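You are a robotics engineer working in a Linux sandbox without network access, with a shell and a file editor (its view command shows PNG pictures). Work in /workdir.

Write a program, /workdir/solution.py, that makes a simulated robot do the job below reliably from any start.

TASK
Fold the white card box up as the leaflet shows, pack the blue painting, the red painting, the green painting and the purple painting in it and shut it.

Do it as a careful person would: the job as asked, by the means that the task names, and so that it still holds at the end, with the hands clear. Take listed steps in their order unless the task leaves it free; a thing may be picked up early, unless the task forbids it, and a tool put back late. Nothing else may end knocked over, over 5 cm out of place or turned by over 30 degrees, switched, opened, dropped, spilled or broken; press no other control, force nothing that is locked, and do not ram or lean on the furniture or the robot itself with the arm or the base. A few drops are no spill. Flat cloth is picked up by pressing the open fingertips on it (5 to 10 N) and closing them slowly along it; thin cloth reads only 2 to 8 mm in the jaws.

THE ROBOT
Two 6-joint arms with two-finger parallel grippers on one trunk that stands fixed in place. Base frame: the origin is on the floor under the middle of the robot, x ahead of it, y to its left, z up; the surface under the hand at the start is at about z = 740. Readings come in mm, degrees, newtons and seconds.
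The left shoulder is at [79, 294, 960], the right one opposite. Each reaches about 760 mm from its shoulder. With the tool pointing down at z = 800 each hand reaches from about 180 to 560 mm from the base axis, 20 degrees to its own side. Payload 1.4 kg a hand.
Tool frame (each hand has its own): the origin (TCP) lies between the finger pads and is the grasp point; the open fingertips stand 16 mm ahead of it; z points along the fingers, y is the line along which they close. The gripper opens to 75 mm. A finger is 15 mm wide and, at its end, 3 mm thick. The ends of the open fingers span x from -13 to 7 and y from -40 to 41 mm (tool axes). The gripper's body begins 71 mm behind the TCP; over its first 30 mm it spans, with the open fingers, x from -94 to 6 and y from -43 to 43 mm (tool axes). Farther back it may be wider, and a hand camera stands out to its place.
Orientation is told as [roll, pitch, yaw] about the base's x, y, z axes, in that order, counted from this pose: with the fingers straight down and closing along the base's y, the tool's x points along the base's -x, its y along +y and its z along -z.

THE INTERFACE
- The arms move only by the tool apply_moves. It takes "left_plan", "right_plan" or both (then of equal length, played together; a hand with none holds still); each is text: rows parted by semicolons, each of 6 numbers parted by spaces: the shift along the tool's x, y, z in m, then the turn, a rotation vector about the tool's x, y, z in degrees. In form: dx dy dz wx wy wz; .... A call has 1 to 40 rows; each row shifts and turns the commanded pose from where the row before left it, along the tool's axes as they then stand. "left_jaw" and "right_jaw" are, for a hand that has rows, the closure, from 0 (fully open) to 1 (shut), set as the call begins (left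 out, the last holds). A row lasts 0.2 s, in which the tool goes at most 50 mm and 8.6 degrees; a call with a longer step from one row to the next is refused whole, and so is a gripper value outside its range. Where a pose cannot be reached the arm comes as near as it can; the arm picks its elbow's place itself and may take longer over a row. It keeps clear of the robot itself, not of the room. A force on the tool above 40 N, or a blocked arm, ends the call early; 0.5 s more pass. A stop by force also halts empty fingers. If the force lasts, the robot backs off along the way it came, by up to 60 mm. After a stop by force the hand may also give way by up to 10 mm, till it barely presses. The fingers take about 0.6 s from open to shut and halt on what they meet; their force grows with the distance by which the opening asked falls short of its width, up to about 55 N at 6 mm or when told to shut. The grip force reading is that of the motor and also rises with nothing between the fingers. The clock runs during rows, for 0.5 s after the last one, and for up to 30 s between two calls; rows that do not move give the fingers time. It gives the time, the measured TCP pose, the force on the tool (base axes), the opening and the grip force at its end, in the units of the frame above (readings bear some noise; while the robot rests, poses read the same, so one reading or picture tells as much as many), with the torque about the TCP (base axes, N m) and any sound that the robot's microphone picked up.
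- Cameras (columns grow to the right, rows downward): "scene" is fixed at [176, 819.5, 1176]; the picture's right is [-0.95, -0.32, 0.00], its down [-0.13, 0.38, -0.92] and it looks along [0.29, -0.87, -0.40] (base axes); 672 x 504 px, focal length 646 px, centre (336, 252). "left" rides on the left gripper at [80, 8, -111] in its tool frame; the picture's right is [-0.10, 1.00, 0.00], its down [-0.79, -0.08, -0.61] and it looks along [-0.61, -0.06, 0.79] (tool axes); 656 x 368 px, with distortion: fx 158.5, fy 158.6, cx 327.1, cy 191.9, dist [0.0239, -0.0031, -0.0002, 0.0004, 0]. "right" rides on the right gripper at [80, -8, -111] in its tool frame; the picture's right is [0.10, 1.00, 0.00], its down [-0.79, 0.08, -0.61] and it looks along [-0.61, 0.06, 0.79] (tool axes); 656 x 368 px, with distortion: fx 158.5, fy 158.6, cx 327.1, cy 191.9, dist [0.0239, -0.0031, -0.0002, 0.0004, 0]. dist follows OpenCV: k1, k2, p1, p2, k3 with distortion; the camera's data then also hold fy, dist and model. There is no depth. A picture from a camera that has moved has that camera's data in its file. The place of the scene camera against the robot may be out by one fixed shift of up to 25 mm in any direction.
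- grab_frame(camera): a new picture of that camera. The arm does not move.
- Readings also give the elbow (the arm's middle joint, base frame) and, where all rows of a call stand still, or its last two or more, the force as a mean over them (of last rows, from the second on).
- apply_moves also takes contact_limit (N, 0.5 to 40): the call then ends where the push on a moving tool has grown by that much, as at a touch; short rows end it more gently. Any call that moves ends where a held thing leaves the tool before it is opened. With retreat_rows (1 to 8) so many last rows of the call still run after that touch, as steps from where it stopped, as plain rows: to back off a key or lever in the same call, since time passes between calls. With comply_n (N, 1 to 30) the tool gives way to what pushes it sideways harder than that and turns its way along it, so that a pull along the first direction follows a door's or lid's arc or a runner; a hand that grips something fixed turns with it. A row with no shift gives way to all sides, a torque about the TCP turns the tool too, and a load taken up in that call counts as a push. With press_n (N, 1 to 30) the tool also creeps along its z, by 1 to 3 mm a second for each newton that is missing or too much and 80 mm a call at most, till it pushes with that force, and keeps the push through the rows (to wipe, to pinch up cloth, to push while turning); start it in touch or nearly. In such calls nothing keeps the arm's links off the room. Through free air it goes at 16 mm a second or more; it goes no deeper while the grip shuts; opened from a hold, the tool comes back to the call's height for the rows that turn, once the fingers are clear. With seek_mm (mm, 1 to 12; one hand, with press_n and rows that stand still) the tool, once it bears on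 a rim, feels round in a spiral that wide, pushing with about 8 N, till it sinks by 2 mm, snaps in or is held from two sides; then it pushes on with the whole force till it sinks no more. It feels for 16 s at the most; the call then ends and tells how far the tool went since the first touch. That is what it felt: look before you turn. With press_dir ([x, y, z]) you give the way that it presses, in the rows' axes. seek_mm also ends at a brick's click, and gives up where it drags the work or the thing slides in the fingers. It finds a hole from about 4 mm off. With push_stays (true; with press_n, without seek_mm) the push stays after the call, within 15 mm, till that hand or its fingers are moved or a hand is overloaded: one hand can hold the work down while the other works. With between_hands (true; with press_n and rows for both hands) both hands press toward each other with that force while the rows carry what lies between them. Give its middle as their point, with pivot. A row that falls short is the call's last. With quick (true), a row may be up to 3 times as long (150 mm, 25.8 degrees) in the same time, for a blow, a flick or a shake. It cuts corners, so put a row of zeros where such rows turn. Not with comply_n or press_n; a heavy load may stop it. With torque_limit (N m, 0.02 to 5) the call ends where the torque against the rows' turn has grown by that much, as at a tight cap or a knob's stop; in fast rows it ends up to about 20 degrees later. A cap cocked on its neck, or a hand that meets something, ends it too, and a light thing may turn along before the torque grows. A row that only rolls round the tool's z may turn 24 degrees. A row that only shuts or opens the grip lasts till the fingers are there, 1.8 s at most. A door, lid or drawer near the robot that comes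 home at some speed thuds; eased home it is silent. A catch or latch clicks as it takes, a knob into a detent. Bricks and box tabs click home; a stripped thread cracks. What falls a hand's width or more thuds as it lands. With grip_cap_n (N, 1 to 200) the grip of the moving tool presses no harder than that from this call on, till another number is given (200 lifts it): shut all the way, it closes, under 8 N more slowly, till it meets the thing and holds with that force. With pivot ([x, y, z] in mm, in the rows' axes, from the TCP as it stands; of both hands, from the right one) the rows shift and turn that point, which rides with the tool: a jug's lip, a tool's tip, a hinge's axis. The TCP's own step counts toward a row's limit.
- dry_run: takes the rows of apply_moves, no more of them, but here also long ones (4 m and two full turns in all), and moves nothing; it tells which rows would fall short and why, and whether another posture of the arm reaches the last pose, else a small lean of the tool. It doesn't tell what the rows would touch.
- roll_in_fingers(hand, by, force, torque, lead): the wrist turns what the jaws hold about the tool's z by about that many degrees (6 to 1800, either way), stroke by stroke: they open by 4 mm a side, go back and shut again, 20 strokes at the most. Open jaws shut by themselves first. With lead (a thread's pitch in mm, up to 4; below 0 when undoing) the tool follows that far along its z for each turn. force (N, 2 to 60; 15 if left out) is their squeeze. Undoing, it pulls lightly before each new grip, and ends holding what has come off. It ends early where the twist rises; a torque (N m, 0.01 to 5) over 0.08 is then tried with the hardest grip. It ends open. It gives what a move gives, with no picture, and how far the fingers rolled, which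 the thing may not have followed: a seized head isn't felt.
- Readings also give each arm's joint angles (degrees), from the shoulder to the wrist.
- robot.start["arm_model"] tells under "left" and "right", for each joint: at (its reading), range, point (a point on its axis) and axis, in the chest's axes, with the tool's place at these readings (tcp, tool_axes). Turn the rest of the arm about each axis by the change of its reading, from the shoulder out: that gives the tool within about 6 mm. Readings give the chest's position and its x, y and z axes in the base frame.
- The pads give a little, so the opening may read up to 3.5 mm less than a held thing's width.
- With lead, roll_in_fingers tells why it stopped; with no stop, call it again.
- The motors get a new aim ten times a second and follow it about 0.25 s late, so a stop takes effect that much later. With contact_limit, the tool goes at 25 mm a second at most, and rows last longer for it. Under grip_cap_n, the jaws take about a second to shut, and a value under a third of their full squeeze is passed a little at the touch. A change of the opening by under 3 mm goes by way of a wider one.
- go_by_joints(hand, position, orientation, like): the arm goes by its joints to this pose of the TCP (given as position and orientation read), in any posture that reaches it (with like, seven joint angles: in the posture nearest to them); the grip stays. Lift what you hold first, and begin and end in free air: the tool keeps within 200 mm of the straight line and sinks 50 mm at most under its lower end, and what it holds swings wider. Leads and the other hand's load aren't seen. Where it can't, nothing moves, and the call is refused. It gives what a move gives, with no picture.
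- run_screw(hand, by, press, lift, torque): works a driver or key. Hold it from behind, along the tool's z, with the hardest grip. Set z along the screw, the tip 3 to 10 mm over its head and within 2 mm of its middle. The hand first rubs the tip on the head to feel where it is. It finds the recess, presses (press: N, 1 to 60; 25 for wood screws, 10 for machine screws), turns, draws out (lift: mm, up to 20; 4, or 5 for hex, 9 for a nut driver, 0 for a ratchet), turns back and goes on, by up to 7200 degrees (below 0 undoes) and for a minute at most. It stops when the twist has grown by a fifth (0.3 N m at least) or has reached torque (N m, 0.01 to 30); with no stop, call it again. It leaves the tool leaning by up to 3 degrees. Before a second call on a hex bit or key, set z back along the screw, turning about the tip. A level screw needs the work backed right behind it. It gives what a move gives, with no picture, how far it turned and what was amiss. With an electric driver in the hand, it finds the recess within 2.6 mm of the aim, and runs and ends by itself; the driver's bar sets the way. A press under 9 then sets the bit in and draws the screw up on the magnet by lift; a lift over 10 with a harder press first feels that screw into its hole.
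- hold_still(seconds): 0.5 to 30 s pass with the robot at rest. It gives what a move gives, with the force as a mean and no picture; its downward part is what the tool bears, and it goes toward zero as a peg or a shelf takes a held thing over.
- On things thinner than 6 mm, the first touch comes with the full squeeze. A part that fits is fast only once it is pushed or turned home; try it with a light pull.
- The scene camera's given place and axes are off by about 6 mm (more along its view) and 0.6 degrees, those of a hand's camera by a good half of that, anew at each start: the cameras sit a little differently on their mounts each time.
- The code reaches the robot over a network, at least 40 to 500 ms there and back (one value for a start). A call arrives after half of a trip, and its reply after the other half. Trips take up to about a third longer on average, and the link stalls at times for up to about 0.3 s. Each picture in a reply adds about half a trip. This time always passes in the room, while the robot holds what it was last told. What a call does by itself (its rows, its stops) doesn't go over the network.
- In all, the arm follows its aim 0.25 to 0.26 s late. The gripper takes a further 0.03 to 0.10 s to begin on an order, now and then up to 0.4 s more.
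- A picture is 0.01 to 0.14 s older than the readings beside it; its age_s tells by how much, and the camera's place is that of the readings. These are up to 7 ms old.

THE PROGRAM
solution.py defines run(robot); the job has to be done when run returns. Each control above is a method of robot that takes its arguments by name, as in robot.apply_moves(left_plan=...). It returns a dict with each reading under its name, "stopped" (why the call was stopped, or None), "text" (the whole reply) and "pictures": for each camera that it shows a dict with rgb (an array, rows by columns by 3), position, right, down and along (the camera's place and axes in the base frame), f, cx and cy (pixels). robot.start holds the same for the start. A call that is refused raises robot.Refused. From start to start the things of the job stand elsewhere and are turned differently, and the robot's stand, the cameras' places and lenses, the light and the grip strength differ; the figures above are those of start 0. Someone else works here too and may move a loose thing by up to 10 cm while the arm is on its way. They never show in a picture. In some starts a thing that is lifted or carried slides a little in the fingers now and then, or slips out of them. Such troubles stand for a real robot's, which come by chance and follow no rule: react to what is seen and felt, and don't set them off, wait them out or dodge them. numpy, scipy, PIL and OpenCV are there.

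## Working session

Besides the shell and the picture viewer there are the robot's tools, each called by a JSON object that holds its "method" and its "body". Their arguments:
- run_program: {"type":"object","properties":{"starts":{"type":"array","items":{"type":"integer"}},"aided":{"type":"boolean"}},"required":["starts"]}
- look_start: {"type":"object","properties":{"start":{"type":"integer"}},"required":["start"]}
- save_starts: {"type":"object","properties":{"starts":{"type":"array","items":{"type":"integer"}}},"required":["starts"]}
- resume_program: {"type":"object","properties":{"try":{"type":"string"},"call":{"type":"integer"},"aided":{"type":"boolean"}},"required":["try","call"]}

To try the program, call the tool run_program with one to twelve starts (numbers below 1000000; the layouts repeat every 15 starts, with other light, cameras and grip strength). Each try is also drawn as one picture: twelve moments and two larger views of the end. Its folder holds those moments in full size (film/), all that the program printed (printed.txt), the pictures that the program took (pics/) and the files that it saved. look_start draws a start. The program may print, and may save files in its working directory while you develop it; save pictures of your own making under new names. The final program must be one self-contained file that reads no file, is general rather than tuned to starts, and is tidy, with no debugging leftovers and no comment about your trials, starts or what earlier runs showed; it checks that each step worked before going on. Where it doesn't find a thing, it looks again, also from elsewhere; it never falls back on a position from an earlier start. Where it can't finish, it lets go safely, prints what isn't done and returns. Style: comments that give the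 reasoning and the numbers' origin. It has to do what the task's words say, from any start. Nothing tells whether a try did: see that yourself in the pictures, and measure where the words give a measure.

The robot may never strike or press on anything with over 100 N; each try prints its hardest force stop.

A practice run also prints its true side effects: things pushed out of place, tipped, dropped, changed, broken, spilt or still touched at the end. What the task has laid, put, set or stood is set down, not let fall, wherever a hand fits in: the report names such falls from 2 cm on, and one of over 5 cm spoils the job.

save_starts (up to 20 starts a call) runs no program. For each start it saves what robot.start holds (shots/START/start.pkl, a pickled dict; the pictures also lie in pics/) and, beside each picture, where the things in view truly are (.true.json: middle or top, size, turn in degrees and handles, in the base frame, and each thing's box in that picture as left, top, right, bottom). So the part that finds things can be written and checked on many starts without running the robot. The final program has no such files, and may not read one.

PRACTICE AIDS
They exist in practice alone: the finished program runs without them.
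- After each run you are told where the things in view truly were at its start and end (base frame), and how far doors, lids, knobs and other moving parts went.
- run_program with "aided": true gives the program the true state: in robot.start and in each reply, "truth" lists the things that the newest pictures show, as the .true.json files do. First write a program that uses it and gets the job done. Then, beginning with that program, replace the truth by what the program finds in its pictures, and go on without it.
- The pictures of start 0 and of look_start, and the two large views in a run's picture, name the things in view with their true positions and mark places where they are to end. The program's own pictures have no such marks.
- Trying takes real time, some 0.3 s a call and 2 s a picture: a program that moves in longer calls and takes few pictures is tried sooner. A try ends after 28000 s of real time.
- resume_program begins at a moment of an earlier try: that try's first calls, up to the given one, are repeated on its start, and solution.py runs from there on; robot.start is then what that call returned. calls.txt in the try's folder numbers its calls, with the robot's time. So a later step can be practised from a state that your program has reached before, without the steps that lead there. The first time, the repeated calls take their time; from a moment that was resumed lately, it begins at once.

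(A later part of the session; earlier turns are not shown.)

{"method": "run_program", "body": {"starts": [15,17,19,20,21,22,23,24,25,26,28,29], "aided": true}}

```text
start 15: the program ran to its end; ended at 1251 s after 680 calls; force stops 0; side effects: none; picture: runs/072_start15/film.png
truly, at the start (base frame, mm): white card box middle [398.0, 3.0, 741.0], turned -119.0 degrees; blue painting middle [256.0, 295.0, 748.0], turned 66.0 degrees; white card box inside top [400.0, 2.0, 743.0], turned -119.0 degrees; red painting middle [271.0, -252.0, 748.0], turned 109.0 degrees; green painting middle [384.0, 279.0, 748.0], turned -129.0 degrees; purple painting middle [421.0, -230.0, 748.0], turned -145.0 degrees; white card box left front ear middle [373.0, 147.0, 741.0], turned to -0.0 degrees (shut 90.0, open 0.0); white card box right back ear middle [421.0, -140.0, 741.0], turned to 0.0 degrees (shut 90.0, open 0.0); white card box right side middle [343.0, -96.0, 741.0], turned to 0.0 degrees (shut 90.0, open 0.0); white card box right lid wing middle [504.0, -175.0, 741.0], turned to 0.0 degrees (shut 90.0, open 0.0); white card box inner wall middle [276.0, 72.0, 741.0], turned to 0.0 degrees (shut 90.0, open 0.0); white card box right front ear middle [262.0, -50.0, 741.0], turned to -0.0 degrees (shut 90.0, open 0.0); white card box left side middle [454.0, 101.0, 741.0], turned to 0.0 degrees (shut 90.0, open 0.0); white card box wall top middle [298.0, 60.0, 741.0], turned to -0.0 degrees (shut 90.0, open 0.0); white card box front wall middle [319.0, 47.0, 741.0], turned to -0.0 degrees (shut 90.0, open 0.0); white card box back wall middle [477.0, -42.0, 741.0], turned to -0.0 degrees (shut 90.0, open 0.0)
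truly, at the end (base frame, mm): white card box middle [411.0, -50.0, 741.0], turned -2.0 degrees; white card box inside top [411.0, -48.0, 743.0], turned -2.0 degrees; yellow divider middle [323.0, -575.0, 785.0], turned -90.0 degrees; red divider middle [365.0, -575.0, 785.0], turned -90.0 degrees; blue divider middle [405.0, -575.0, 785.0], turned -90.0 degrees; gold roller middle [326.0, 579.0, 761.0], turned 37.0 degrees; red divider middle [447.0, -575.0, 785.0], turned -90.0 degrees; divider rack middle [406.0, -575.0, 751.0], turned -90.0 degrees; silver roller middle [391.0, 590.0, 761.0], turned 8.0 degrees; roller rest middle [396.0, 590.0, 746.0], turned -90.0 degrees; yellow divider middle [489.0, -575.0, 785.0], turned -90.0 degrees; hand wheel middle [464.0, 590.0, 769.0], turned 180.0 degrees; white card box left front ear middle [345.0, -114.0, 763.0], turned to 89.5 degrees (shut 90.0, open 0.0); white card box wall top middle [409.0, -116.0, 784.0], turned to 91.6 degrees (shut 90.0, open 0.0); white card box front wall middle [409.0, -119.0, 763.0], turned to 89.3 degrees (shut 90.0, open 0.0); white card box inner wall middle [409.0, -112.0, 763.0], turned to 87.5 degrees (shut 90.0, open 0.0)
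truly, parts that move: white card box left front ear turns from 90 (shut) to 0 (open) degrees: -0 at the start, -31.2 to 163.2 on the way, 89.5 at the end; white card box right back ear turns from 90 (shut) to 0 (open) degrees: 0 at the start, -40.8 to 165.9 on the way, 89.4 at the end; white card box right side turns from 90 (shut) to 0 (open) degrees: 0 at the start, -0.1 to 150 on the way, 89.2 at the end; white card box right lid wing turns from 90 (shut) to 0 (open) degrees: 0 at the start, -0.1 to 172 on the way, 96.8 at the end; white card box inner wall turns from 90 (shut) to 0 (open) degrees: 0 at the start, -0.3 to 109.3 on the way, 87.5 at the end; white card box right front ear turns from 90 (shut) to 0 (open) degrees: -0 at the start, -40.9 to 162.3 on the way, 89.5 at the end; white card box left side turns from 90 (shut) to 0 (open) degrees: 0 at the start, -0.1 to 147.9 on the way, 89.3 at the end; white card box wall top turns from 90 (shut) to 0 (open) degrees: -0 at the start, -0.8 to 98.9 on the way, 91.6 at the end
The box is folded, packed and shut.

start 17: the program ran to its end; ended at 1284 s after 716 calls; force stops 1, the hardest at 40 N; side effects: none; picture: runs/072_start17/film.png
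truly, at the start (base frame, mm): white card box middle [390.0, -61.0, 741.0], turned -87.0 degrees; blue painting middle [284.0, 289.0, 748.0], turned -51.0 degrees; white card box inside top [391.0, -61.0, 743.0], turned -87.0 degrees; red painting middle [556.0, -216.0, 748.0], turned -18.0 degrees; green painting middle [424.0, 185.0, 748.0], turned -72.0 degrees; purple painting middle [401.0, -311.0, 748.0], turned -20.0 degrees; white card box left front ear middle [291.0, 46.0, 741.0], turned to -0.0 degrees (shut 90.0, open 0.0); white card box left side middle [383.0, 52.0, 741.0], turned to 0.0 degrees (shut 90.0, open 0.0); white card box right front ear middle [303.0, -179.0, 741.0], turned to -0.0 degrees (shut 90.0, open 0.0); white card box right side middle [396.0, -174.0, 741.0], turned to 0.0 degrees (shut 90.0, open 0.0); white card box left back ear middle [473.0, 57.0, 741.0], turned to 0.0 degrees (shut 90.0, open 0.0); white card box front wall middle [299.0, -66.0, 741.0], turned to -0.0 degrees (shut 90.0, open 0.0); white card box wall top middle [274.0, -68.0, 741.0], turned to -0.0 degrees (shut 90.0, open 0.0); white card box right back ear middle [486.0, -169.0, 741.0], turned to 0.0 degrees (shut 90.0, open 0.0); white card box inner wall middle [250.0, -69.0, 741.0], turned to 0.0 degrees (shut 90.0, open 0.0); white card box back wall middle [480.0, -56.0, 741.0], turned to -0.0 degrees (shut 90.0, open 0.0)
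truly, at the end (base frame, mm): white card box middle [413.0, -44.0, 741.0], turned -2.0 degrees; white card box inside top [413.0, -42.0, 743.0], turned -2.0 degrees; gold roller middle [326.0, 529.0, 761.0], turned 37.0 degrees; silver roller middle [391.0, 540.0, 761.0], turned 8.0 degrees; roller rest middle [396.0, 540.0, 746.0], turned -90.0 degrees; hand wheel middle [464.0, 540.0, 769.0], turned 180.0 degrees; yellow divider middle [323.0, -625.0, 785.0], turned -90.0 degrees; red divider middle [365.0, -625.0, 785.0], turned -90.0 degrees; blue divider middle [405.0, -625.0, 785.0], turned -90.0 degrees; red divider middle [447.0, -625.0, 785.0], turned -90.0 degrees; white card box left front ear middle [346.0, -108.0, 763.0], turned to 89.5 degrees (shut 90.0, open 0.0); divider rack middle [406.0, -625.0, 751.0], turned -90.0 degrees; white card box wall top middle [411.0, -110.0, 784.0], turned to 91.3 degrees (shut 90.0, open 0.0); white card box front wall middle [411.0, -113.0, 763.0], turned to 89.3 degrees (shut 90.0, open 0.0); white card box inner wall middle [411.0, -106.0, 763.0], turned to 88.3 degrees (shut 90.0, open 0.0); yellow divider middle [489.0, -625.0, 785.0], turned -90.0 degrees
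truly, parts that move: white card box left front ear turns from 90 (shut) to 0 (open) degrees: -0 at the start, -43.3 to 163.1 on the way, 89.5 at the end; white card box left side turns from 90 (shut) to 0 (open) degrees: 0 at the start, 0 to 150.8 on the way, 89.2 at the end; white card box right front ear turns from 90 (shut) to 0 (open) degrees: -0 at the start, -42.3 to 163 on the way, 89.5 at the end; white card box right side turns from 90 (shut) to 0 (open) degrees: 0 at the start, 0 to 150.5 on the way, 89.2 at the end; white card box left back ear turns from 90 (shut) to 0 (open) degrees: 0 at the start, -43.2 to 165.9 on the way, 89.4 at the end; white card box front wall turns from 90 (shut) to 0 (open) degrees: -0 at the start, -1.7 to 90.7 on the way, 89.3 at the end; white card box wall top turns from 90 (shut) to 0 (open) degrees: -0 at the start, -0.5 to 98.5 on the way, 91.3 at the end; white card box right back ear turns from 90 (shut) to 0 (open) degrees: 0 at the start, -42.3 to 165.3 on the way, 89.4 at the end
Trying again, as the purple painting is not in the fingers.
Trying again, as stopped in row 2 (right hand): the force on the tool passed its limit at 40 N (the readings are from after the stop); the commanded pose is now the measured one.
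The box is folded, packed and shut.

start 19: the program ran to its end; ended at 1329 s after 686 calls; force stops 1, the hardest at 40 N; side effects: none; picture: runs/072_start19/film.png
truly, at the start (base frame, mm): white card box middle [458.0, 53.0, 741.0], turned -105.0 degrees; blue painting middle [628.0, 266.0, 748.0], turned 165.0 degrees; white card box inside top [459.0, 53.0, 743.0], turned -105.0 degrees; red painting middle [329.0, -209.0, 748.0], turned -53.0 degrees; green painting middle [352.0, 265.0, 748.0], turned 101.0 degrees; purple painting middle [478.0, -201.0, 748.0], turned 9.0 degrees; yellow divider middle [373.0, -525.0, 785.0], turned -90.0 degrees; red divider middle [415.0, -525.0, 785.0], turned -90.0 degrees; blue divider middle [455.0, -525.0, 785.0], turned -90.0 degrees; white card box left front ear middle [397.0, 186.0, 741.0], turned to -0.0 degrees (shut 90.0, open 0.0); red divider middle [497.0, -525.0, 785.0], turned -90.0 degrees; divider rack middle [456.0, -525.0, 751.0], turned -90.0 degrees; yellow divider middle [539.0, -525.0, 785.0], turned -90.0 degrees; white card box left side middle [487.0, 163.0, 741.0], turned to 0.0 degrees (shut 90.0, open 0.0); white card box inner wall middle [322.0, 89.0, 741.0], turned to 0.0 degrees (shut 90.0, open 0.0); white card box wall top middle [346.0, 83.0, 741.0], turned to -0.0 degrees (shut 90.0, open 0.0)
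truly, at the end (base frame, mm): white card box middle [408.0, -41.0, 741.0], turned -2.0 degrees; white card box inside top [408.0, -39.0, 743.0], turned -2.0 degrees; yellow divider middle [373.0, -525.0, 785.0], turned -90.0 degrees; red divider middle [415.0, -525.0, 785.0], turned -90.0 degrees; blue divider middle [455.0, -525.0, 785.0], turned -90.0 degrees; divider rack middle [456.0, -525.0, 751.0], turned -90.0 degrees; red divider middle [497.0, -525.0, 785.0], turned -90.0 degrees; gold roller middle [376.0, 629.0, 761.0], turned 37.0 degrees; yellow divider middle [539.0, -525.0, 785.0], turned -90.0 degrees; white card box left front ear middle [341.0, -105.0, 763.0], turned to 89.5 degrees (shut 90.0, open 0.0); white card box wall top middle [406.0, -107.0, 785.0], turned to 80.7 degrees (shut 90.0, open 0.0); silver roller middle [441.0, 640.0, 761.0], turned 8.0 degrees; white card box front wall middle [406.0, -110.0, 763.0], turned to 89.4 degrees (shut 90.0, open 0.0); white card box inner wall middle [406.0, -103.0, 764.0], turned to 98.2 degrees (shut 90.0, open 0.0); roller rest middle [446.0, 640.0, 746.0], turned -90.0 degrees; hand wheel middle [514.0, 640.0, 769.0], turned 180.0 degrees
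truly, parts that move: white card box left front ear turns from 90 (shut) to 0 (open) degrees: -0 at the start, -28 to 162.9 on the way, 89.5 at the end; white card box left side turns from 90 (shut) to 0 (open) degrees: 0 at the start, 0 to 146.9 on the way, 89.6 at the end; white card box inner wall turns from 90 (shut) to 0 (open) degrees: 0 at the start, -0.4 to 109.3 on the way, 98.2 at the end; white card box wall top turns from 90 (shut) to 0 (open) degrees: -0 at the start, -0.9 to 97.5 on the way, 80.7 at the end; white card box front wall turns from 90 (shut) to 0 (open) degrees: -0 at the start, -2.7 to 91.1 on the way, 89.4 at the end; white card box back wall turns from 90 (shut) to 0 (open) degrees: -0 at the start, -2.1 to 90.6 on the way, 87.3 at the end; white card box right side turns from 90 (shut) to 0 (open) degrees: 0 at the start, -0.1 to 156.4 on the way, 88.4 at the end; white card box right front ear turns from 90 (shut) to 0 (open) degrees: -0 at the start, -61.4 to 163.3 on the way, 89.5 at the end
Trying again, as the purple painting is not in the fingers.
Trying again, as stopped in row 4 (right hand): the force on the tool passed its limit at 40 N (the readings are from after the stop); the commanded pose is now the measured one.
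The box is folded, packed and shut.

start 20: the program ran to its end; ended at 294 s after 172 calls; force stops 0; side effects: none; picture: runs/072_start20/film.png
truly, at the start (base frame, mm): white card box middle [501.0, 82.0, 741.0], turned 108.0 degrees; blue painting middle [330.0, 240.0, 748.0], turned 169.0 degrees; white card box inside top [500.0, 82.0, 743.0], turned 108.0 degrees; red painting middle [273.0, -139.0, 748.0], turned 142.0 degrees; green painting middle [559.0, 318.0, 748.0], turned 19.0 degrees; purple painting middle [463.0, -183.0, 748.0], turned -85.0 degrees; white card box lid flap middle [256.0, 4.0, 741.0], turned to 0.0 degrees (shut 90.0, open 0.0); white card box left lid wing middle [362.0, -70.0, 741.0], turned to 0.0 degrees (shut 90.0, open 0.0); white card box lid middle [333.0, 29.0, 741.0], turned to 0.0 degrees (shut 90.0, open 0.0); white card box right lid wing middle [299.0, 126.0, 741.0], turned to 0.0 degrees (shut 90.0, open 0.0); white card box right back ear middle [381.0, 163.0, 741.0], turned to 0.0 degrees (shut 90.0, open 0.0); white card box left back ear middle [449.0, -53.0, 741.0], turned to 0.0 degrees (shut 90.0, open 0.0); white card box back wall middle [415.0, 55.0, 741.0], turned to -0.0 degrees (shut 90.0, open 0.0); white card box right side middle [467.0, 190.0, 741.0], turned to 0.0 degrees (shut 90.0, open 0.0); white card box left side middle [535.0, -26.0, 741.0], turned to 0.0 degrees (shut 90.0, open 0.0); white card box right front ear middle [556.0, 218.0, 741.0], turned to -0.0 degrees (shut 90.0, open 0.0)
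truly, at the end (base frame, mm): white card box middle [424.0, 11.0, 742.0], turned 93.0 degrees; blue painting middle [488.0, 380.0, 748.0], turned 180.0 degrees; white card box inside top [422.0, 11.0, 743.0], turned 93.0 degrees; red painting middle [493.0, -370.0, 748.0], turned -180.0 degrees; green painting middle [374.0, 378.0, 748.0], turned 1.0 degrees; purple painting middle [383.0, -372.0, 748.0], turned -180.0 degrees; white card box right side middle [419.0, 124.0, 741.0], turned to 0.0 degrees (shut 90.0, open 0.0); white card box left side middle [429.0, -102.0, 742.0], turned to -0.0 degrees (shut 90.0, open 0.0); white card box right back ear middle [329.0, 120.0, 742.0], turned to 0.2 degrees (shut 90.0, open 0.0); white card box right front ear middle [512.0, 128.0, 742.0], turned to 0.2 degrees (shut 90.0, open 0.0); white card box back wall middle [333.0, 7.0, 742.0], turned to 0.1 degrees (shut 90.0, open 0.0); white card box front wall middle [515.0, 15.0, 742.0], turned to 0.3 degrees (shut 90.0, open 0.0); white card box left back ear middle [339.0, -106.0, 742.0], turned to -0.0 degrees (shut 90.0, open 0.0); white card box left front ear middle [522.0, -98.0, 742.0], turned to -0.0 degrees (shut 90.0, open 0.0); white card box wall top middle [539.0, 16.0, 742.0], turned to -0.0 degrees (shut 90.0, open 0.0); white card box inner wall middle [564.0, 17.0, 742.0], turned to -0.0 degrees (shut 90.0, open 0.0)
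truly, parts that move: white card box lid flap turns from 90 (shut) to 0 (open) degrees: 0 at the start, 0 to 0 on the way, 0 at the end; white card box left lid wing turns from 90 (shut) to 0 (open) degrees: 0 at the start, 0 to 0 on the way, 0 at the end; white card box lid turns from 90 (shut) to 0 (open) degrees: 0 at the start, 0 to 0 on the way, 0 at the end; white card box right lid wing turns from 90 (shut) to 0 (open) degrees: 0 at the start, 0 to 4.4 on the way, 0.4 at the end; white card box right back ear turns from 90 (shut) to 0 (open) degrees: 0 at the start, 0 to 0.2 on the way, 0.2 at the end; white card box left back ear turns from 90 (shut) to 0 (open) degrees: 0 at the start, -0.1 to 0.1 on the way, -0 at the end; white card box back wall turns from 90 (shut) to 0 (open) degrees: -0 at the start, -0 to 3.4 on the way, 0.1 at the end; white card box right side turns from 90 (shut) to 0 (open) degrees: 0 at the start, -0.1 to 14.4 on the way, 0 at the end
Trying again, as the card slipped off the fingertip.
Trying again, as the card slipped off the fingertip.
Trying again, as the card slipped off the fingertip.

start 21: the program ran to its end; ended at 1413 s after 660 calls; force stops 0; side effects: none; picture: runs/072_start21/film.png
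truly, at the start (base frame, mm): white card box middle [467.0, -80.0, 741.0], turned -57.0 degrees; blue painting middle [434.0, 198.0, 748.0], turned 174.0 degrees; white card box inside top [468.0, -79.0, 743.0], turned -57.0 degrees; red painting middle [338.0, -288.0, 748.0], turned 157.0 degrees; green painting middle [305.0, 204.0, 748.0], turned -74.0 degrees; purple painting middle [558.0, -308.0, 748.0], turned 132.0 degrees; gold roller middle [376.0, 479.0, 761.0], turned 37.0 degrees; silver roller middle [441.0, 490.0, 761.0], turned 8.0 degrees; roller rest middle [446.0, 490.0, 746.0], turned -90.0 degrees; hand wheel middle [514.0, 490.0, 769.0], turned 180.0 degrees; yellow divider middle [373.0, -675.0, 785.0], turned -90.0 degrees; red divider middle [415.0, -675.0, 785.0], turned -90.0 degrees; blue divider middle [455.0, -675.0, 785.0], turned -90.0 degrees; divider rack middle [456.0, -675.0, 751.0], turned -90.0 degrees; red divider middle [497.0, -675.0, 785.0], turned -90.0 degrees; yellow divider middle [539.0, -675.0, 785.0], turned -90.0 degrees
truly, at the end (base frame, mm): white card box middle [404.0, -37.0, 741.0], turned -1.0 degrees; white card box inside top [404.0, -35.0, 743.0], turned -1.0 degrees; gold roller middle [378.0, 483.0, 761.0], turned 179.0 degrees; silver roller middle [441.0, 491.0, 761.0], turned 176.0 degrees; roller rest middle [447.0, 491.0, 746.0], turned -91.0 degrees; hand wheel middle [515.0, 490.0, 769.0], turned 179.0 degrees; white card box left front ear middle [339.0, -102.0, 763.0], turned to 89.5 degrees (shut 90.0, open 0.0); white card box wall top middle [403.0, -103.0, 784.0], turned to 91.9 degrees (shut 90.0, open 0.0); white card box front wall middle [403.0, -106.0, 763.0], turned to 89.3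 degrees (shut 90.0, open 0.0); white card box inner wall middle [403.0, -99.0, 763.0], turned to 87.5 degrees (shut 90.0, open 0.0); yellow divider middle [373.0, -675.0, 785.0], turned -90.0 degrees; red divider middle [415.0, -675.0, 785.0], turned -90.0 degrees; blue divider middle [455.0, -675.0, 785.0], turned -90.0 degrees; white card box left side middle [313.0, -35.0, 763.0], turned to 89.6 degrees (shut 90.0, open 0.0); white card box left lid wing middle [320.0, -31.0, 765.0], turned to 97.7 degrees (shut 90.0, open 0.0); divider rack middle [456.0, -675.0, 751.0], turned -90.0 degrees
truly, parts that move: white card box right front ear turns from 90 (shut) to 0 (open) degrees: -0 at the start, -37.5 to 162.9 on the way, 89.5 at the end; white card box inner wall turns from 90 (shut) to 0 (open) degrees: 0 at the start, -0.3 to 109.3 on the way, 87.5 at the end; white card box wall top turns from 90 (shut) to 0 (open) degrees: -0 at the start, -0.6 to 98.6 on the way, 91.9 at the end; white card box front wall turns from 90 (shut) to 0 (open) degrees: -0 at the start, -2.1 to 90.8 on the way, 89.3 at the end; white card box right side turns from 90 (shut) to 0 (open) degrees: 0 at the start, 0 to 149.3 on the way, 89.2 at the end; white card box left front ear turns from 90 (shut) to 0 (open) degrees: -0 at the start, -63 to 162.5 on the way, 89.5 at the end; white card box left back ear turns from 90 (shut) to 0 (open) degrees: 0 at the start, -63 to 165.1 on the way, 89.7 at the end; white card box left side turns from 90 (shut) to 0 (open) degrees: 0 at the start, 0 to 156.7 on the way, 89.6 at the end
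The box is folded, packed and shut.

start 22: the program ran to its end; ended at 1381 s after 672 calls; force stops 0; side effects: none; picture: runs/072_start22/film.png
truly, at the start (base frame, mm): white card box middle [393.0, 11.0, 741.0], turned -110.0 degrees; blue painting middle [491.0, 309.0, 748.0], turned -37.0 degrees; white card box inside top [395.0, 11.0, 743.0], turned -110.0 degrees; red painting middle [422.0, -237.0, 748.0], turned 59.0 degrees; green painting middle [634.0, 142.0, 748.0], turned -37.0 degrees; purple painting middle [321.0, -185.0, 748.0], turned 87.0 degrees; white card box right side middle [355.0, -95.0, 741.0], turned to 0.0 degrees (shut 90.0, open 0.0); white card box right back ear middle [439.0, -126.0, 741.0], turned to 0.0 degrees (shut 90.0, open 0.0); white card box right front ear middle [268.0, -63.0, 741.0], turned to -0.0 degrees (shut 90.0, open 0.0); white card box inner wall middle [262.0, 60.0, 741.0], turned to -0.0 degrees (shut 90.0, open 0.0); white card box wall top middle [285.0, 51.0, 741.0], turned to -0.0 degrees (shut 90.0, open 0.0); white card box front wall middle [308.0, 43.0, 741.0], turned to -0.0 degrees (shut 90.0, open 0.0); white card box right lid wing middle [526.0, -147.0, 741.0], turned to 0.0 degrees (shut 90.0, open 0.0); white card box left front ear middle [345.0, 149.0, 741.0], turned to -0.0 degrees (shut 90.0, open 0.0); white card box back wall middle [479.0, -20.0, 741.0], turned to -0.0 degrees (shut 90.0, open 0.0); white card box left side middle [432.0, 118.0, 741.0], turned to 0.0 degrees (shut 90.0, open 0.0)
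truly, at the end (base frame, mm): white card box middle [413.0, -38.0, 741.0], turned -1.0 degrees; white card box inside top [413.0, -36.0, 743.0], turned -1.0 degrees; yellow divider middle [373.0, -575.0, 785.0], turned -90.0 degrees; red divider middle [415.0, -575.0, 785.0], turned -90.0 degrees; gold roller middle [376.0, 579.0, 761.0], turned 37.0 degrees; blue divider middle [455.0, -575.0, 785.0], turned -90.0 degrees; silver roller middle [441.0, 590.0, 761.0], turned 8.0 degrees; divider rack middle [456.0, -575.0, 751.0], turned -90.0 degrees; red divider middle [497.0, -575.0, 785.0], turned -90.0 degrees; roller rest middle [446.0, 590.0, 746.0], turned -90.0 degrees; white card box left front ear middle [347.0, -102.0, 763.0], turned to 89.5 degrees (shut 90.0, open 0.0); white card box wall top middle [411.0, -104.0, 785.0], turned to 81.3 degrees (shut 90.0, open 0.0); white card box front wall middle [411.0, -107.0, 763.0], turned to 89.4 degrees (shut 90.0, open 0.0); yellow divider middle [539.0, -575.0, 785.0], turned -90.0 degrees; hand wheel middle [514.0, 590.0, 769.0], turned 180.0 degrees; white card box inner wall middle [412.0, -100.0, 764.0], turned to 97.6 degrees (shut 90.0, open 0.0)
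truly, parts that move: white card box right side turns from 90 (shut) to 0 (open) degrees: 0 at the start, -0.1 to 153.9 on the way, 88.5 at the end; white card box right back ear turns from 90 (shut) to 0 (open) degrees: 0 at the start, -54.8 to 165.7 on the way, 89.6 at the end; white card box right front ear turns from 90 (shut) to 0 (open) degrees: -0 at the start, -54.9 to 163.5 on the way, 89.5 at the end; white card box inner wall turns from 90 (shut) to 0 (open) degrees: -0 at the start, -0.2 to 111.4 on the way, 97.6 at the end; white card box wall top turns from 90 (shut) to 0 (open) degrees: -0 at the start, -0.5 to 98.3 on the way, 81.3 at the end; white card box front wall turns from 90 (shut) to 0 (open) degrees: -0 at the start, -2.6 to 90.9 on the way, 89.4 at the end; white card box right lid wing turns from 90 (shut) to 0 (open) degrees: 0 at the start, -0.1 to 172 on the way, 97.2 at the end; white card box left front ear turns from 90 (shut) to 0 (open) degrees: -0 at the start, -40.3 to 162.1 on the way, 89.5 at the end
The box is folded, packed and shut.

start 23: the program ran to its end; ended at 929 s after 505 calls; force stops 0; side effects: none; picture: runs/072_start23/film.png
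truly, at the start (base frame, mm): white card box middle [465.0, 70.0, 741.0], turned -79.0 degrees; blue painting middle [616.0, 289.0, 748.0], turned 116.0 degrees; white card box inside top [467.0, 70.0, 743.0], turned -79.0 degrees; red painting middle [475.0, -248.0, 748.0], turned 107.0 degrees; green painting middle [414.0, 404.0, 748.0], turned 158.0 degrees; purple painting middle [424.0, -136.0, 748.0], turned -13.0 degrees; white card box right front ear middle [396.0, -59.0, 741.0], turned to -0.0 degrees (shut 90.0, open 0.0); white card box left front ear middle [352.0, 162.0, 741.0], turned to -0.0 degrees (shut 90.0, open 0.0); white card box left side middle [443.0, 181.0, 741.0], turned to 0.0 degrees (shut 90.0, open 0.0); white card box inner wall middle [328.0, 42.0, 741.0], turned to 0.0 degrees (shut 90.0, open 0.0); white card box wall top middle [352.0, 47.0, 741.0], turned to -0.0 degrees (shut 90.0, open 0.0); white card box front wall middle [376.0, 52.0, 741.0], turned to -0.0 degrees (shut 90.0, open 0.0); white card box right side middle [487.0, -41.0, 741.0], turned to 0.0 degrees (shut 90.0, open 0.0); white card box left back ear middle [532.0, 198.0, 741.0], turned to 0.0 degrees (shut 90.0, open 0.0); white card box back wall middle [554.0, 87.0, 741.0], turned to -0.0 degrees (shut 90.0, open 0.0); white card box right back ear middle [575.0, -24.0, 741.0], turned to 0.0 degrees (shut 90.0, open 0.0)
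truly, at the end (base frame, mm): white card box middle [389.0, -53.0, 742.0], turned 6.0 degrees; blue painting middle [506.0, 373.0, 748.0], turned -179.0 degrees; white card box inside top [388.0, -51.0, 743.0], turned 6.0 degrees; red painting middle [373.0, -378.0, 748.0], turned 179.0 degrees; green painting middle [414.0, 404.0, 748.0], turned 158.0 degrees; purple painting middle [478.0, -377.0, 748.0], turned -1.0 degrees; white card box left side middle [295.0, -62.0, 763.0], turned to 83.5 degrees (shut 90.0, open 0.0); white card box left back ear middle [313.0, 6.0, 766.0], turned to 90.0 degrees (shut 90.0, open 0.0); white card box left front ear middle [329.0, -127.0, 766.0], turned to 85.1 degrees (shut 90.0, open 0.0); white card box inner wall middle [397.0, -137.0, 800.0], turned to 15.1 degrees (shut 90.0, open 0.0); white card box front wall middle [397.0, -135.0, 758.0], turned to 50.5 degrees (shut 90.0, open 0.0); white card box wall top middle [398.0, -148.0, 778.0], turned to 52.3 degrees (shut 90.0, open 0.0); white card box back wall middle [380.0, 38.0, 742.0], turned to -0.1 degrees (shut 90.0, open 0.0); white card box right front ear middle [462.0, -114.0, 766.0], turned to 85.0 degrees (shut 90.0, open 0.0); white card box right back ear middle [451.0, 20.0, 766.0], turned to 88.2 degrees (shut 90.0, open 0.0); white card box left lid wing middle [269.0, 115.0, 742.0], turned to 1.0 degrees (shut 90.0, open 0.0)
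truly, parts that move: white card box right front ear turns from 90 (shut) to 0 (open) degrees: -0 at the start, -33.8 to 163.3 on the way, 85 at the end; white card box left front ear turns from 90 (shut) to 0 (open) degrees: -0 at the start, -70.3 to 163.3 on the way, 85.1 at the end; white card box left side turns from 90 (shut) to 0 (open) degrees: 0 at the start, 0 to 158.6 on the way, 83.5 at the end; white card box inner wall turns from 90 (shut) to 0 (open) degrees: 0 at the start, -0.3 to 34.1 on the way, 15.1 at the end; white card box wall top turns from 90 (shut) to 0 (open) degrees: -0 at the start, -0.6 to 97.5 on the way, 52.3 at the end; white card box front wall turns from 90 (shut) to 0 (open) degrees: -0 at the start, -2.1 to 91.1 on the way, 50.5 at the end; white card box right side turns from 90 (shut) to 0 (open) degrees: 0 at the start, 0 to 148.4 on the way, 83.7 at the end; white card box left back ear turns from 90 (shut) to 0 (open) degrees: 0 at the start, -70.3 to 165.7 on the way, 90 at the end
Trying again, as INJECTED.
Trying again, as the inner wall does not go down.
Trying again, as the inner wall does not go down.

start 24: the program ran to its end; ended at 1413 s after 683 calls; force stops 0; side effects: none; picture: runs/072_start24/film.png
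truly, at the start (base frame, mm): white card box middle [470.0, -21.0, 741.0], turned -124.0 degrees; blue painting middle [395.0, 325.0, 748.0], turned -26.0 degrees; white card box inside top [471.0, -22.0, 743.0], turned -124.0 degrees; red painting middle [350.0, -296.0, 748.0], turned -84.0 degrees; green painting middle [451.0, 218.0, 748.0], turned 0.0 degrees; purple painting middle [579.0, -347.0, 748.0], turned -142.0 degrees; white card box right side middle [406.0, -114.0, 741.0], turned to 0.0 degrees (shut 90.0, open 0.0); white card box inner wall middle [354.0, 58.0, 741.0], turned to 0.0 degrees (shut 90.0, open 0.0); white card box right front ear middle [330.0, -62.0, 741.0], turned to -0.0 degrees (shut 90.0, open 0.0); white card box wall top middle [374.0, 44.0, 741.0], turned to -0.0 degrees (shut 90.0, open 0.0); white card box right back ear middle [481.0, -165.0, 741.0], turned to 0.0 degrees (shut 90.0, open 0.0); white card box front wall middle [395.0, 30.0, 741.0], turned to -0.0 degrees (shut 90.0, open 0.0); white card box left front ear middle [457.0, 125.0, 741.0], turned to -0.0 degrees (shut 90.0, open 0.0); white card box right lid wing middle [559.0, -207.0, 741.0], turned to 0.0 degrees (shut 90.0, open 0.0); white card box back wall middle [545.0, -72.0, 741.0], turned to -0.0 degrees (shut 90.0, open 0.0); white card box left side middle [534.0, 73.0, 741.0], turned to 0.0 degrees (shut 90.0, open 0.0)
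truly, at the end (base frame, mm): white card box middle [401.0, -43.0, 741.0], turned 0.0 degrees; white card box inside top [401.0, -42.0, 743.0], turned 0.0 degrees; gold roller middle [426.0, 529.0, 761.0], turned 37.0 degrees; silver roller middle [491.0, 540.0, 761.0], turned 8.0 degrees; yellow divider middle [423.0, -625.0, 785.0], turned -90.0 degrees; white card box left front ear middle [336.0, -109.0, 763.0], turned to 89.5 degrees (shut 90.0, open 0.0); roller rest middle [496.0, 540.0, 746.0], turned -90.0 degrees; white card box wall top middle [401.0, -109.0, 785.0], turned to 81.1 degrees (shut 90.0, open 0.0); white card box front wall middle [401.0, -113.0, 763.0], turned to 89.4 degrees (shut 90.0, open 0.0); white card box inner wall middle [401.0, -106.0, 764.0], turned to 97.9 degrees (shut 90.0, open 0.0); red divider middle [465.0, -625.0, 785.0], turned -90.0 degrees; hand wheel middle [564.0, 540.0, 769.0], turned 180.0 degrees; blue divider middle [505.0, -625.0, 785.0], turned -90.0 degrees; white card box left side middle [309.0, -43.0, 763.0], turned to 89.6 degrees (shut 90.0, open 0.0); divider rack middle [506.0, -625.0, 751.0], turned -90.0 degrees; white card box left lid wing middle [316.0, -39.0, 765.0], turned to 97.7 degrees (shut 90.0, open 0.0)
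truly, parts that move: white card box right side turns from 90 (shut) to 0 (open) degrees: 0 at the start, -0.1 to 152.9 on the way, 88.4 at the end; white card box inner wall turns from 90 (shut) to 0 (open) degrees: 0 at the start, -0.5 to 109.5 on the way, 97.9 at the end; white card box right front ear turns from 90 (shut) to 0 (open) degrees: -0 at the start, -51 to 163 on the way, 89.5 at the end; white card box wall top turns from 90 (shut) to 0 (open) degrees: -0 at the start, -0.8 to 98.8 on the way, 81.1 at the end; white card box right back ear turns from 90 (shut) to 0 (open) degrees: 0 at the start, -50.9 to 165 on the way, 89.5 at the end; white card box front wall turns from 90 (shut) to 0 (open) degrees: -0 at the start, -2.1 to 90.9 on the way, 89.4 at the end; white card box left front ear turns from 90 (shut) to 0 (open) degrees: -0 at the start, -46.3 to 162.6 on the way, 89.5 at the end; white card box right lid wing turns from 90 (shut) to 0 (open) degrees: 0 at the start, -0.1 to 172 on the way, 97.6 at the end
The box is folded, packed and shut.

start 25: the program ran to its end; ended at 1292 s after 693 calls; force stops 0; side effects: none; picture: runs/072_start25/film.png
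truly, at the start (base frame, mm): white card box middle [409.0, -18.0, 741.0], turned -79.0 degrees; blue painting middle [331.0, 164.0, 748.0], turned 169.0 degrees; white card box inside top [410.0, -17.0, 743.0], turned -79.0 degrees; red painting middle [345.0, -243.0, 748.0], turned -155.0 degrees; green painting middle [403.0, 275.0, 748.0], turned -48.0 degrees; purple painting middle [489.0, -228.0, 748.0], turned 155.0 degrees; white card box right front ear middle [339.0, -146.0, 741.0], turned to -0.0 degrees (shut 90.0, open 0.0); white card box right side middle [430.0, -129.0, 741.0], turned to 0.0 degrees (shut 90.0, open 0.0); white card box front wall middle [320.0, -35.0, 741.0], turned to -0.0 degrees (shut 90.0, open 0.0); white card box wall top middle [295.0, -39.0, 741.0], turned to -0.0 degrees (shut 90.0, open 0.0); white card box inner wall middle [271.0, -44.0, 741.0], turned to -0.0 degrees (shut 90.0, open 0.0); white card box left front ear middle [296.0, 76.0, 741.0], turned to -0.0 degrees (shut 90.0, open 0.0); white card box right back ear middle [518.0, -112.0, 741.0], turned to 0.0 degrees (shut 90.0, open 0.0); white card box left side middle [387.0, 93.0, 741.0], turned to 0.0 degrees (shut 90.0, open 0.0); white card box back wall middle [498.0, -1.0, 741.0], turned to -0.0 degrees (shut 90.0, open 0.0); white card box left back ear middle [476.0, 110.0, 741.0], turned to 0.0 degrees (shut 90.0, open 0.0)
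truly, at the end (base frame, mm): white card box middle [413.0, -43.0, 741.0], turned -2.0 degrees; white card box inside top [413.0, -42.0, 743.0], turned -2.0 degrees; yellow divider middle [373.0, -575.0, 785.0], turned -90.0 degrees; red divider middle [415.0, -575.0, 785.0], turned -90.0 degrees; gold roller middle [376.0, 579.0, 761.0], turned 37.0 degrees; blue divider middle [455.0, -575.0, 785.0], turned -90.0 degrees; silver roller middle [441.0, 590.0, 761.0], turned 8.0 degrees; divider rack middle [456.0, -575.0, 751.0], turned -90.0 degrees; red divider middle [497.0, -575.0, 785.0], turned -90.0 degrees; roller rest middle [446.0, 590.0, 746.0], turned -90.0 degrees; white card box left front ear middle [347.0, -107.0, 763.0], turned to 89.5 degrees (shut 90.0, open 0.0); white card box wall top middle [411.0, -109.0, 785.0], turned to 80.7 degrees (shut 90.0, open 0.0); white card box front wall middle [411.0, -113.0, 763.0], turned to 89.4 degrees (shut 90.0, open 0.0); hand wheel middle [514.0, 590.0, 769.0], turned 180.0 degrees; yellow divider middle [539.0, -575.0, 785.0], turned -90.0 degrees; white card box inner wall middle [411.0, -106.0, 764.0], turned to 98.3 degrees (shut 90.0, open 0.0)
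truly, parts that move: white card box right front ear turns from 90 (shut) to 0 (open) degrees: -0 at the start, -30 to 162.8 on the way, 89.5 at the end; white card box right side turns from 90 (shut) to 0 (open) degrees: 0 at the start, -0.1 to 147.4 on the way, 88.4 at the end; white card box front wall turns from 90 (shut) to 0 (open) degrees: -0 at the start, -2.7 to 90.9 on the way, 89.4 at the end; white card box wall top turns from 90 (shut) to 0 (open) degrees: -0 at the start, -0.4 to 98.3 on the way, 80.7 at the end; white card box inner wall turns from 90 (shut) to 0 (open) degrees: -0 at the start, -0 to 110 on the way, 98.3 at the end; white card box left front ear turns from 90 (shut) to 0 (open) degrees: -0 at the start, -45.7 to 162.8 on the way, 89.5 at the end; white card box right back ear turns from 90 (shut) to 0 (open) degrees: 0 at the start, -29.9 to 165.1 on the way, 89.8 at the end; white card box left side turns from 90 (shut) to 0 (open) degrees: 0 at the start, -0.1 to 151.5 on the way, 89.7 at the end
Trying again, as INJECTED.
The box is folded, packed and shut.

start 26: the program ran to its end; ended at 1261 s after 708 calls; force stops 0; side effects: none; picture: runs/072_start26/film.png
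truly, at the start (base frame, mm): white card box middle [419.0, 59.0, 741.0], turned -93.0 degrees; blue painting middle [480.0, 423.0, 748.0], turned 13.0 degrees; white card box inside top [421.0, 59.0, 743.0], turned -93.0 degrees; red painting middle [381.0, -156.0, 748.0], turned -24.0 degrees; green painting middle [660.0, 245.0, 748.0], turned 160.0 degrees; purple painting middle [558.0, -181.0, 748.0], turned 65.0 degrees; white card box right front ear middle [321.0, -49.0, 741.0], turned to -0.0 degrees (shut 90.0, open 0.0); white card box right side middle [414.0, -54.0, 741.0], turned to 0.0 degrees (shut 90.0, open 0.0); white card box left front ear middle [332.0, 176.0, 741.0], turned to -0.0 degrees (shut 90.0, open 0.0); white card box front wall middle [329.0, 63.0, 741.0], turned to -0.0 degrees (shut 90.0, open 0.0); white card box wall top middle [304.0, 64.0, 741.0], turned to -0.0 degrees (shut 90.0, open 0.0); white card box inner wall middle [279.0, 66.0, 741.0], turned to 0.0 degrees (shut 90.0, open 0.0); white card box left side middle [424.0, 172.0, 741.0], turned to 0.0 degrees (shut 90.0, open 0.0); white card box right back ear middle [504.0, -58.0, 741.0], turned to 0.0 degrees (shut 90.0, open 0.0); white card box left back ear middle [514.0, 168.0, 741.0], turned to 0.0 degrees (shut 90.0, open 0.0); white card box back wall middle [510.0, 55.0, 741.0], turned to -0.0 degrees (shut 90.0, open 0.0)
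truly, at the end (base frame, mm): white card box middle [406.0, -41.0, 741.0], turned -1.0 degrees; white card box inside top [406.0, -40.0, 743.0], turned -1.0 degrees; yellow divider middle [373.0, -525.0, 785.0], turned -90.0 degrees; red divider middle [415.0, -525.0, 785.0], turned -90.0 degrees; blue divider middle [455.0, -525.0, 785.0], turned -90.0 degrees; divider rack middle [456.0, -525.0, 751.0], turned -90.0 degrees; red divider middle [497.0, -525.0, 785.0], turned -90.0 degrees; gold roller middle [376.0, 629.0, 761.0], turned 37.0 degrees; yellow divider middle [539.0, -525.0, 785.0], turned -90.0 degrees; white card box left front ear middle [340.0, -107.0, 763.0], turned to 89.5 degrees (shut 90.0, open 0.0); white card box wall top middle [405.0, -107.0, 785.0], turned to 80.4 degrees (shut 90.0, open 0.0); white card box front wall middle [405.0, -111.0, 763.0], turned to 89.4 degrees (shut 90.0, open 0.0); white card box inner wall middle [405.0, -104.0, 765.0], turned to 98.6 degrees (shut 90.0, open 0.0); silver roller middle [441.0, 640.0, 761.0], turned 8.0 degrees; roller rest middle [446.0, 640.0, 746.0], turned -90.0 degrees; white card box left side middle [314.0, -41.0, 763.0], turned to 89.5 degrees (shut 90.0, open 0.0)
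truly, parts that move: white card box right front ear turns from 90 (shut) to 0 (open) degrees: -0 at the start, -31.9 to 163 on the way, 89.5 at the end; white card box right side turns from 90 (shut) to 0 (open) degrees: 0 at the start, 0 to 148 on the way, 88.4 at the end; white card box left front ear turns from 90 (shut) to 0 (open) degrees: -0 at the start, -74.4 to 163.2 on the way, 89.5 at the end; white card box front wall turns from 90 (shut) to 0 (open) degrees: -0 at the start, -3.3 to 90.9 on the way, 89.4 at the end; white card box wall top turns from 90 (shut) to 0 (open) degrees: -0 at the start, -0.5 to 98.4 on the way, 80.4 at the end; white card box inner wall turns from 90 (shut) to 0 (open) degrees: 0 at the start, -0.3 to 111.5 on the way, 98.6 at the end; white card box left side turns from 90 (shut) to 0 (open) degrees: 0 at the start, 0 to 159.7 on the way, 89.5 at the end; white card box right back ear turns from 90 (shut) to 0 (open) degrees: 0 at the start, -31.8 to 166 on the way, 89.5 at the end
Trying again, as the card slipped off the fingertip.
Trying again, as a place is out of reach.
Trying again, as stopped in row 9 (right hand): the held thing left the tool; the commanded pose is now the measured one.
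The box is folded, packed and shut.

start 28: the program ran to its end; ended at 1455 s after 687 calls; force stops 0; side effects: none; picture: runs/072_start28/film.png
truly, at the start (base frame, mm): white card box middle [405.0, -11.0, 741.0], turned -105.0 degrees; blue painting middle [413.0, 195.0, 748.0], turned -118.0 degrees; white card box inside top [407.0, -11.0, 743.0], turned -105.0 degrees; red painting middle [397.0, -276.0, 748.0], turned 41.0 degrees; green painting middle [638.0, 208.0, 748.0], turned 61.0 degrees; purple painting middle [588.0, -276.0, 748.0], turned 140.0 degrees; yellow divider middle [323.0, -625.0, 785.0], turned -90.0 degrees; white card box left front ear middle [345.0, 122.0, 741.0], turned to -0.0 degrees (shut 90.0, open 0.0); red divider middle [365.0, -625.0, 785.0], turned -90.0 degrees; white card box inner wall middle [270.0, 25.0, 741.0], turned to 0.0 degrees (shut 90.0, open 0.0); white card box wall top middle [294.0, 19.0, 741.0], turned to -0.0 degrees (shut 90.0, open 0.0); white card box front wall middle [318.0, 12.0, 741.0], turned to -0.0 degrees (shut 90.0, open 0.0); blue divider middle [405.0, -625.0, 785.0], turned -90.0 degrees; white card box left side middle [435.0, 98.0, 741.0], turned to 0.0 degrees (shut 90.0, open 0.0); red divider middle [447.0, -625.0, 785.0], turned -90.0 degrees; divider rack middle [406.0, -625.0, 751.0], turned -90.0 degrees
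truly, at the end (base frame, mm): white card box middle [405.0, -45.0, 741.0], turned -1.0 degrees; white card box inside top [405.0, -43.0, 743.0], turned -1.0 degrees; gold roller middle [326.0, 529.0, 761.0], turned 37.0 degrees; silver roller middle [391.0, 540.0, 761.0], turned 8.0 degrees; roller rest middle [396.0, 540.0, 746.0], turned -90.0 degrees; hand wheel middle [464.0, 540.0, 769.0], turned 180.0 degrees; yellow divider middle [323.0, -625.0, 785.0], turned -90.0 degrees; red divider middle [365.0, -625.0, 785.0], turned -90.0 degrees; blue divider middle [405.0, -625.0, 785.0], turned -90.0 degrees; red divider middle [447.0, -625.0, 785.0], turned -90.0 degrees; divider rack middle [406.0, -625.0, 751.0], turned -90.0 degrees; white card box left front ear middle [339.0, -109.0, 763.0], turned to 89.5 degrees (shut 90.0, open 0.0); white card box wall top middle [403.0, -111.0, 785.0], turned to 81.0 degrees (shut 90.0, open 0.0); white card box front wall middle [403.0, -114.0, 763.0], turned to 89.4 degrees (shut 90.0, open 0.0); white card box inner wall middle [404.0, -107.0, 764.0], turned to 97.9 degrees (shut 90.0, open 0.0); yellow divider middle [489.0, -625.0, 785.0], turned -90.0 degrees
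truly, parts that move: white card box left front ear turns from 90 (shut) to 0 (open) degrees: -0 at the start, -59.6 to 162.6 on the way, 89.5 at the end; white card box inner wall turns from 90 (shut) to 0 (open) degrees: 0 at the start, -0.4 to 109.4 on the way, 97.9 at the end; white card box wall top turns from 90 (shut) to 0 (open) degrees: -0 at the start, -0.7 to 98.6 on the way, 81 at the end; white card box front wall turns from 90 (shut) to 0 (open) degrees: -0 at the start, -1.6 to 90.8 on the way, 89.4 at the end; white card box left side turns from 90 (shut) to 0 (open) degrees: 0 at the start, 0 to 155.7 on the way, 88.6 at the end; white card box back wall turns from 90 (shut) to 0 (open) degrees: -0 at the start, -2 to 90.6 on the way, 87.4 at the end; white card box right side turns from 90 (shut) to 0 (open) degrees: 0 at the start, -0.1 to 150.4 on the way, 88.5 at the end; white card box left back ear turns from 90 (shut) to 0 (open) degrees: 0 at the start, -59.5 to 165.5 on the way, 90.2 at the end
Trying again, as INJECTED.
The box is folded, packed and shut.

start 29: the program ran to its end; ended at 1243 s after 692 calls; force stops 1, the hardest at 40 N; side effects: none; picture: runs/072_start29/film.png
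truly, at the start (base frame, mm): white card box middle [401.0, 11.0, 741.0], turned -97.0 degrees; blue painting middle [395.0, 281.0, 748.0], turned -84.0 degrees; white card box inside top [403.0, 11.0, 743.0], turned -97.0 degrees; red painting middle [284.0, -218.0, 748.0], turned -170.0 degrees; green painting middle [282.0, 236.0, 748.0], turned 124.0 degrees; purple painting middle [444.0, -189.0, 748.0], turned -126.0 degrees; white card box right front ear middle [295.0, -89.0, 741.0], turned to -0.0 degrees (shut 90.0, open 0.0); white card box right side middle [387.0, -101.0, 741.0], turned to 0.0 degrees (shut 90.0, open 0.0); white card box front wall middle [311.0, 23.0, 741.0], turned to -0.0 degrees (shut 90.0, open 0.0); white card box wall top middle [287.0, 26.0, 741.0], turned to -0.0 degrees (shut 90.0, open 0.0); white card box inner wall middle [263.0, 29.0, 741.0], turned to 0.0 degrees (shut 90.0, open 0.0); white card box right back ear middle [476.0, -113.0, 741.0], turned to 0.0 degrees (shut 90.0, open 0.0); white card box left front ear middle [324.0, 135.0, 741.0], turned to -0.0 degrees (shut 90.0, open 0.0); white card box back wall middle [491.0, -1.0, 741.0], turned to -0.0 degrees (shut 90.0, open 0.0); white card box left side middle [416.0, 123.0, 741.0], turned to 0.0 degrees (shut 90.0, open 0.0); white card box right lid wing middle [566.0, -114.0, 741.0], turned to 0.0 degrees (shut 90.0, open 0.0)
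truly, at the end (base frame, mm): white card box middle [406.0, -46.0, 741.0], turned 0.0 degrees; white card box inside top [406.0, -44.0, 743.0], turned 0.0 degrees; yellow divider middle [323.0, -575.0, 785.0], turned -90.0 degrees; red divider middle [365.0, -575.0, 785.0], turned -90.0 degrees; blue divider middle [405.0, -575.0, 785.0], turned -90.0 degrees; gold roller middle [326.0, 579.0, 761.0], turned 37.0 degrees; silver roller middle [391.0, 590.0, 761.0], turned 8.0 degrees; red divider middle [447.0, -575.0, 785.0], turned -90.0 degrees; divider rack middle [406.0, -575.0, 751.0], turned -90.0 degrees; roller rest middle [396.0, 590.0, 746.0], turned -90.0 degrees; yellow divider middle [489.0, -575.0, 785.0], turned -90.0 degrees; hand wheel middle [464.0, 590.0, 769.0], turned 180.0 degrees; white card box left front ear middle [342.0, -112.0, 763.0], turned to 89.5 degrees (shut 90.0, open 0.0); white card box wall top middle [406.0, -112.0, 784.0], turned to 90.8 degrees (shut 90.0, open 0.0); white card box front wall middle [406.0, -115.0, 763.0], turned to 89.3 degrees (shut 90.0, open 0.0); white card box inner wall middle [406.0, -108.0, 763.0], turned to 88.4 degrees (shut 90.0, open 0.0)
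truly, parts that move: white card box right front ear turns from 90 (shut) to 0 (open) degrees: -0 at the start, -51.2 to 163.2 on the way, 89.5 at the end; white card box right side turns from 90 (shut) to 0 (open) degrees: 0 at the start, 0 to 153.2 on the way, 89.1 at the end; white card box front wall turns from 90 (shut) to 0 (open) degrees: -0 at the start, -1.9 to 90.9 on the way, 89.3 at the end; white card box wall top turns from 90 (shut) to 0 (open) degrees: -0 at the start, -0.8 to 98.9 on the way, 90.8 at the end; white card box inner wall turns from 90 (shut) to 0 (open) degrees: 0 at the start, -0.4 to 109.2 on the way, 88.4 at the end; white card box right back ear turns from 90 (shut) to 0 (open) degrees: 0 at the start, -51.2 to 167 on the way, 89.4 at the end; white card box left front ear turns from 90 (shut) to 0 (open) degrees: -0 at the start, -67.1 to 163 on the way, 89.5 at the end; white card box back wall turns from 90 (shut) to 0 (open) degrees: -0 at the start, -1.5 to 90.6 on the way, 87.6 at the end
Trying again, as the card slipped off the fingertip.
Trying again, as stopped in row 5 (right hand): the force on the tool passed its limit at 40 N (the readings are from after the stop); the commanded pose is now the measured one.
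The box is folded, packed and shut.
```

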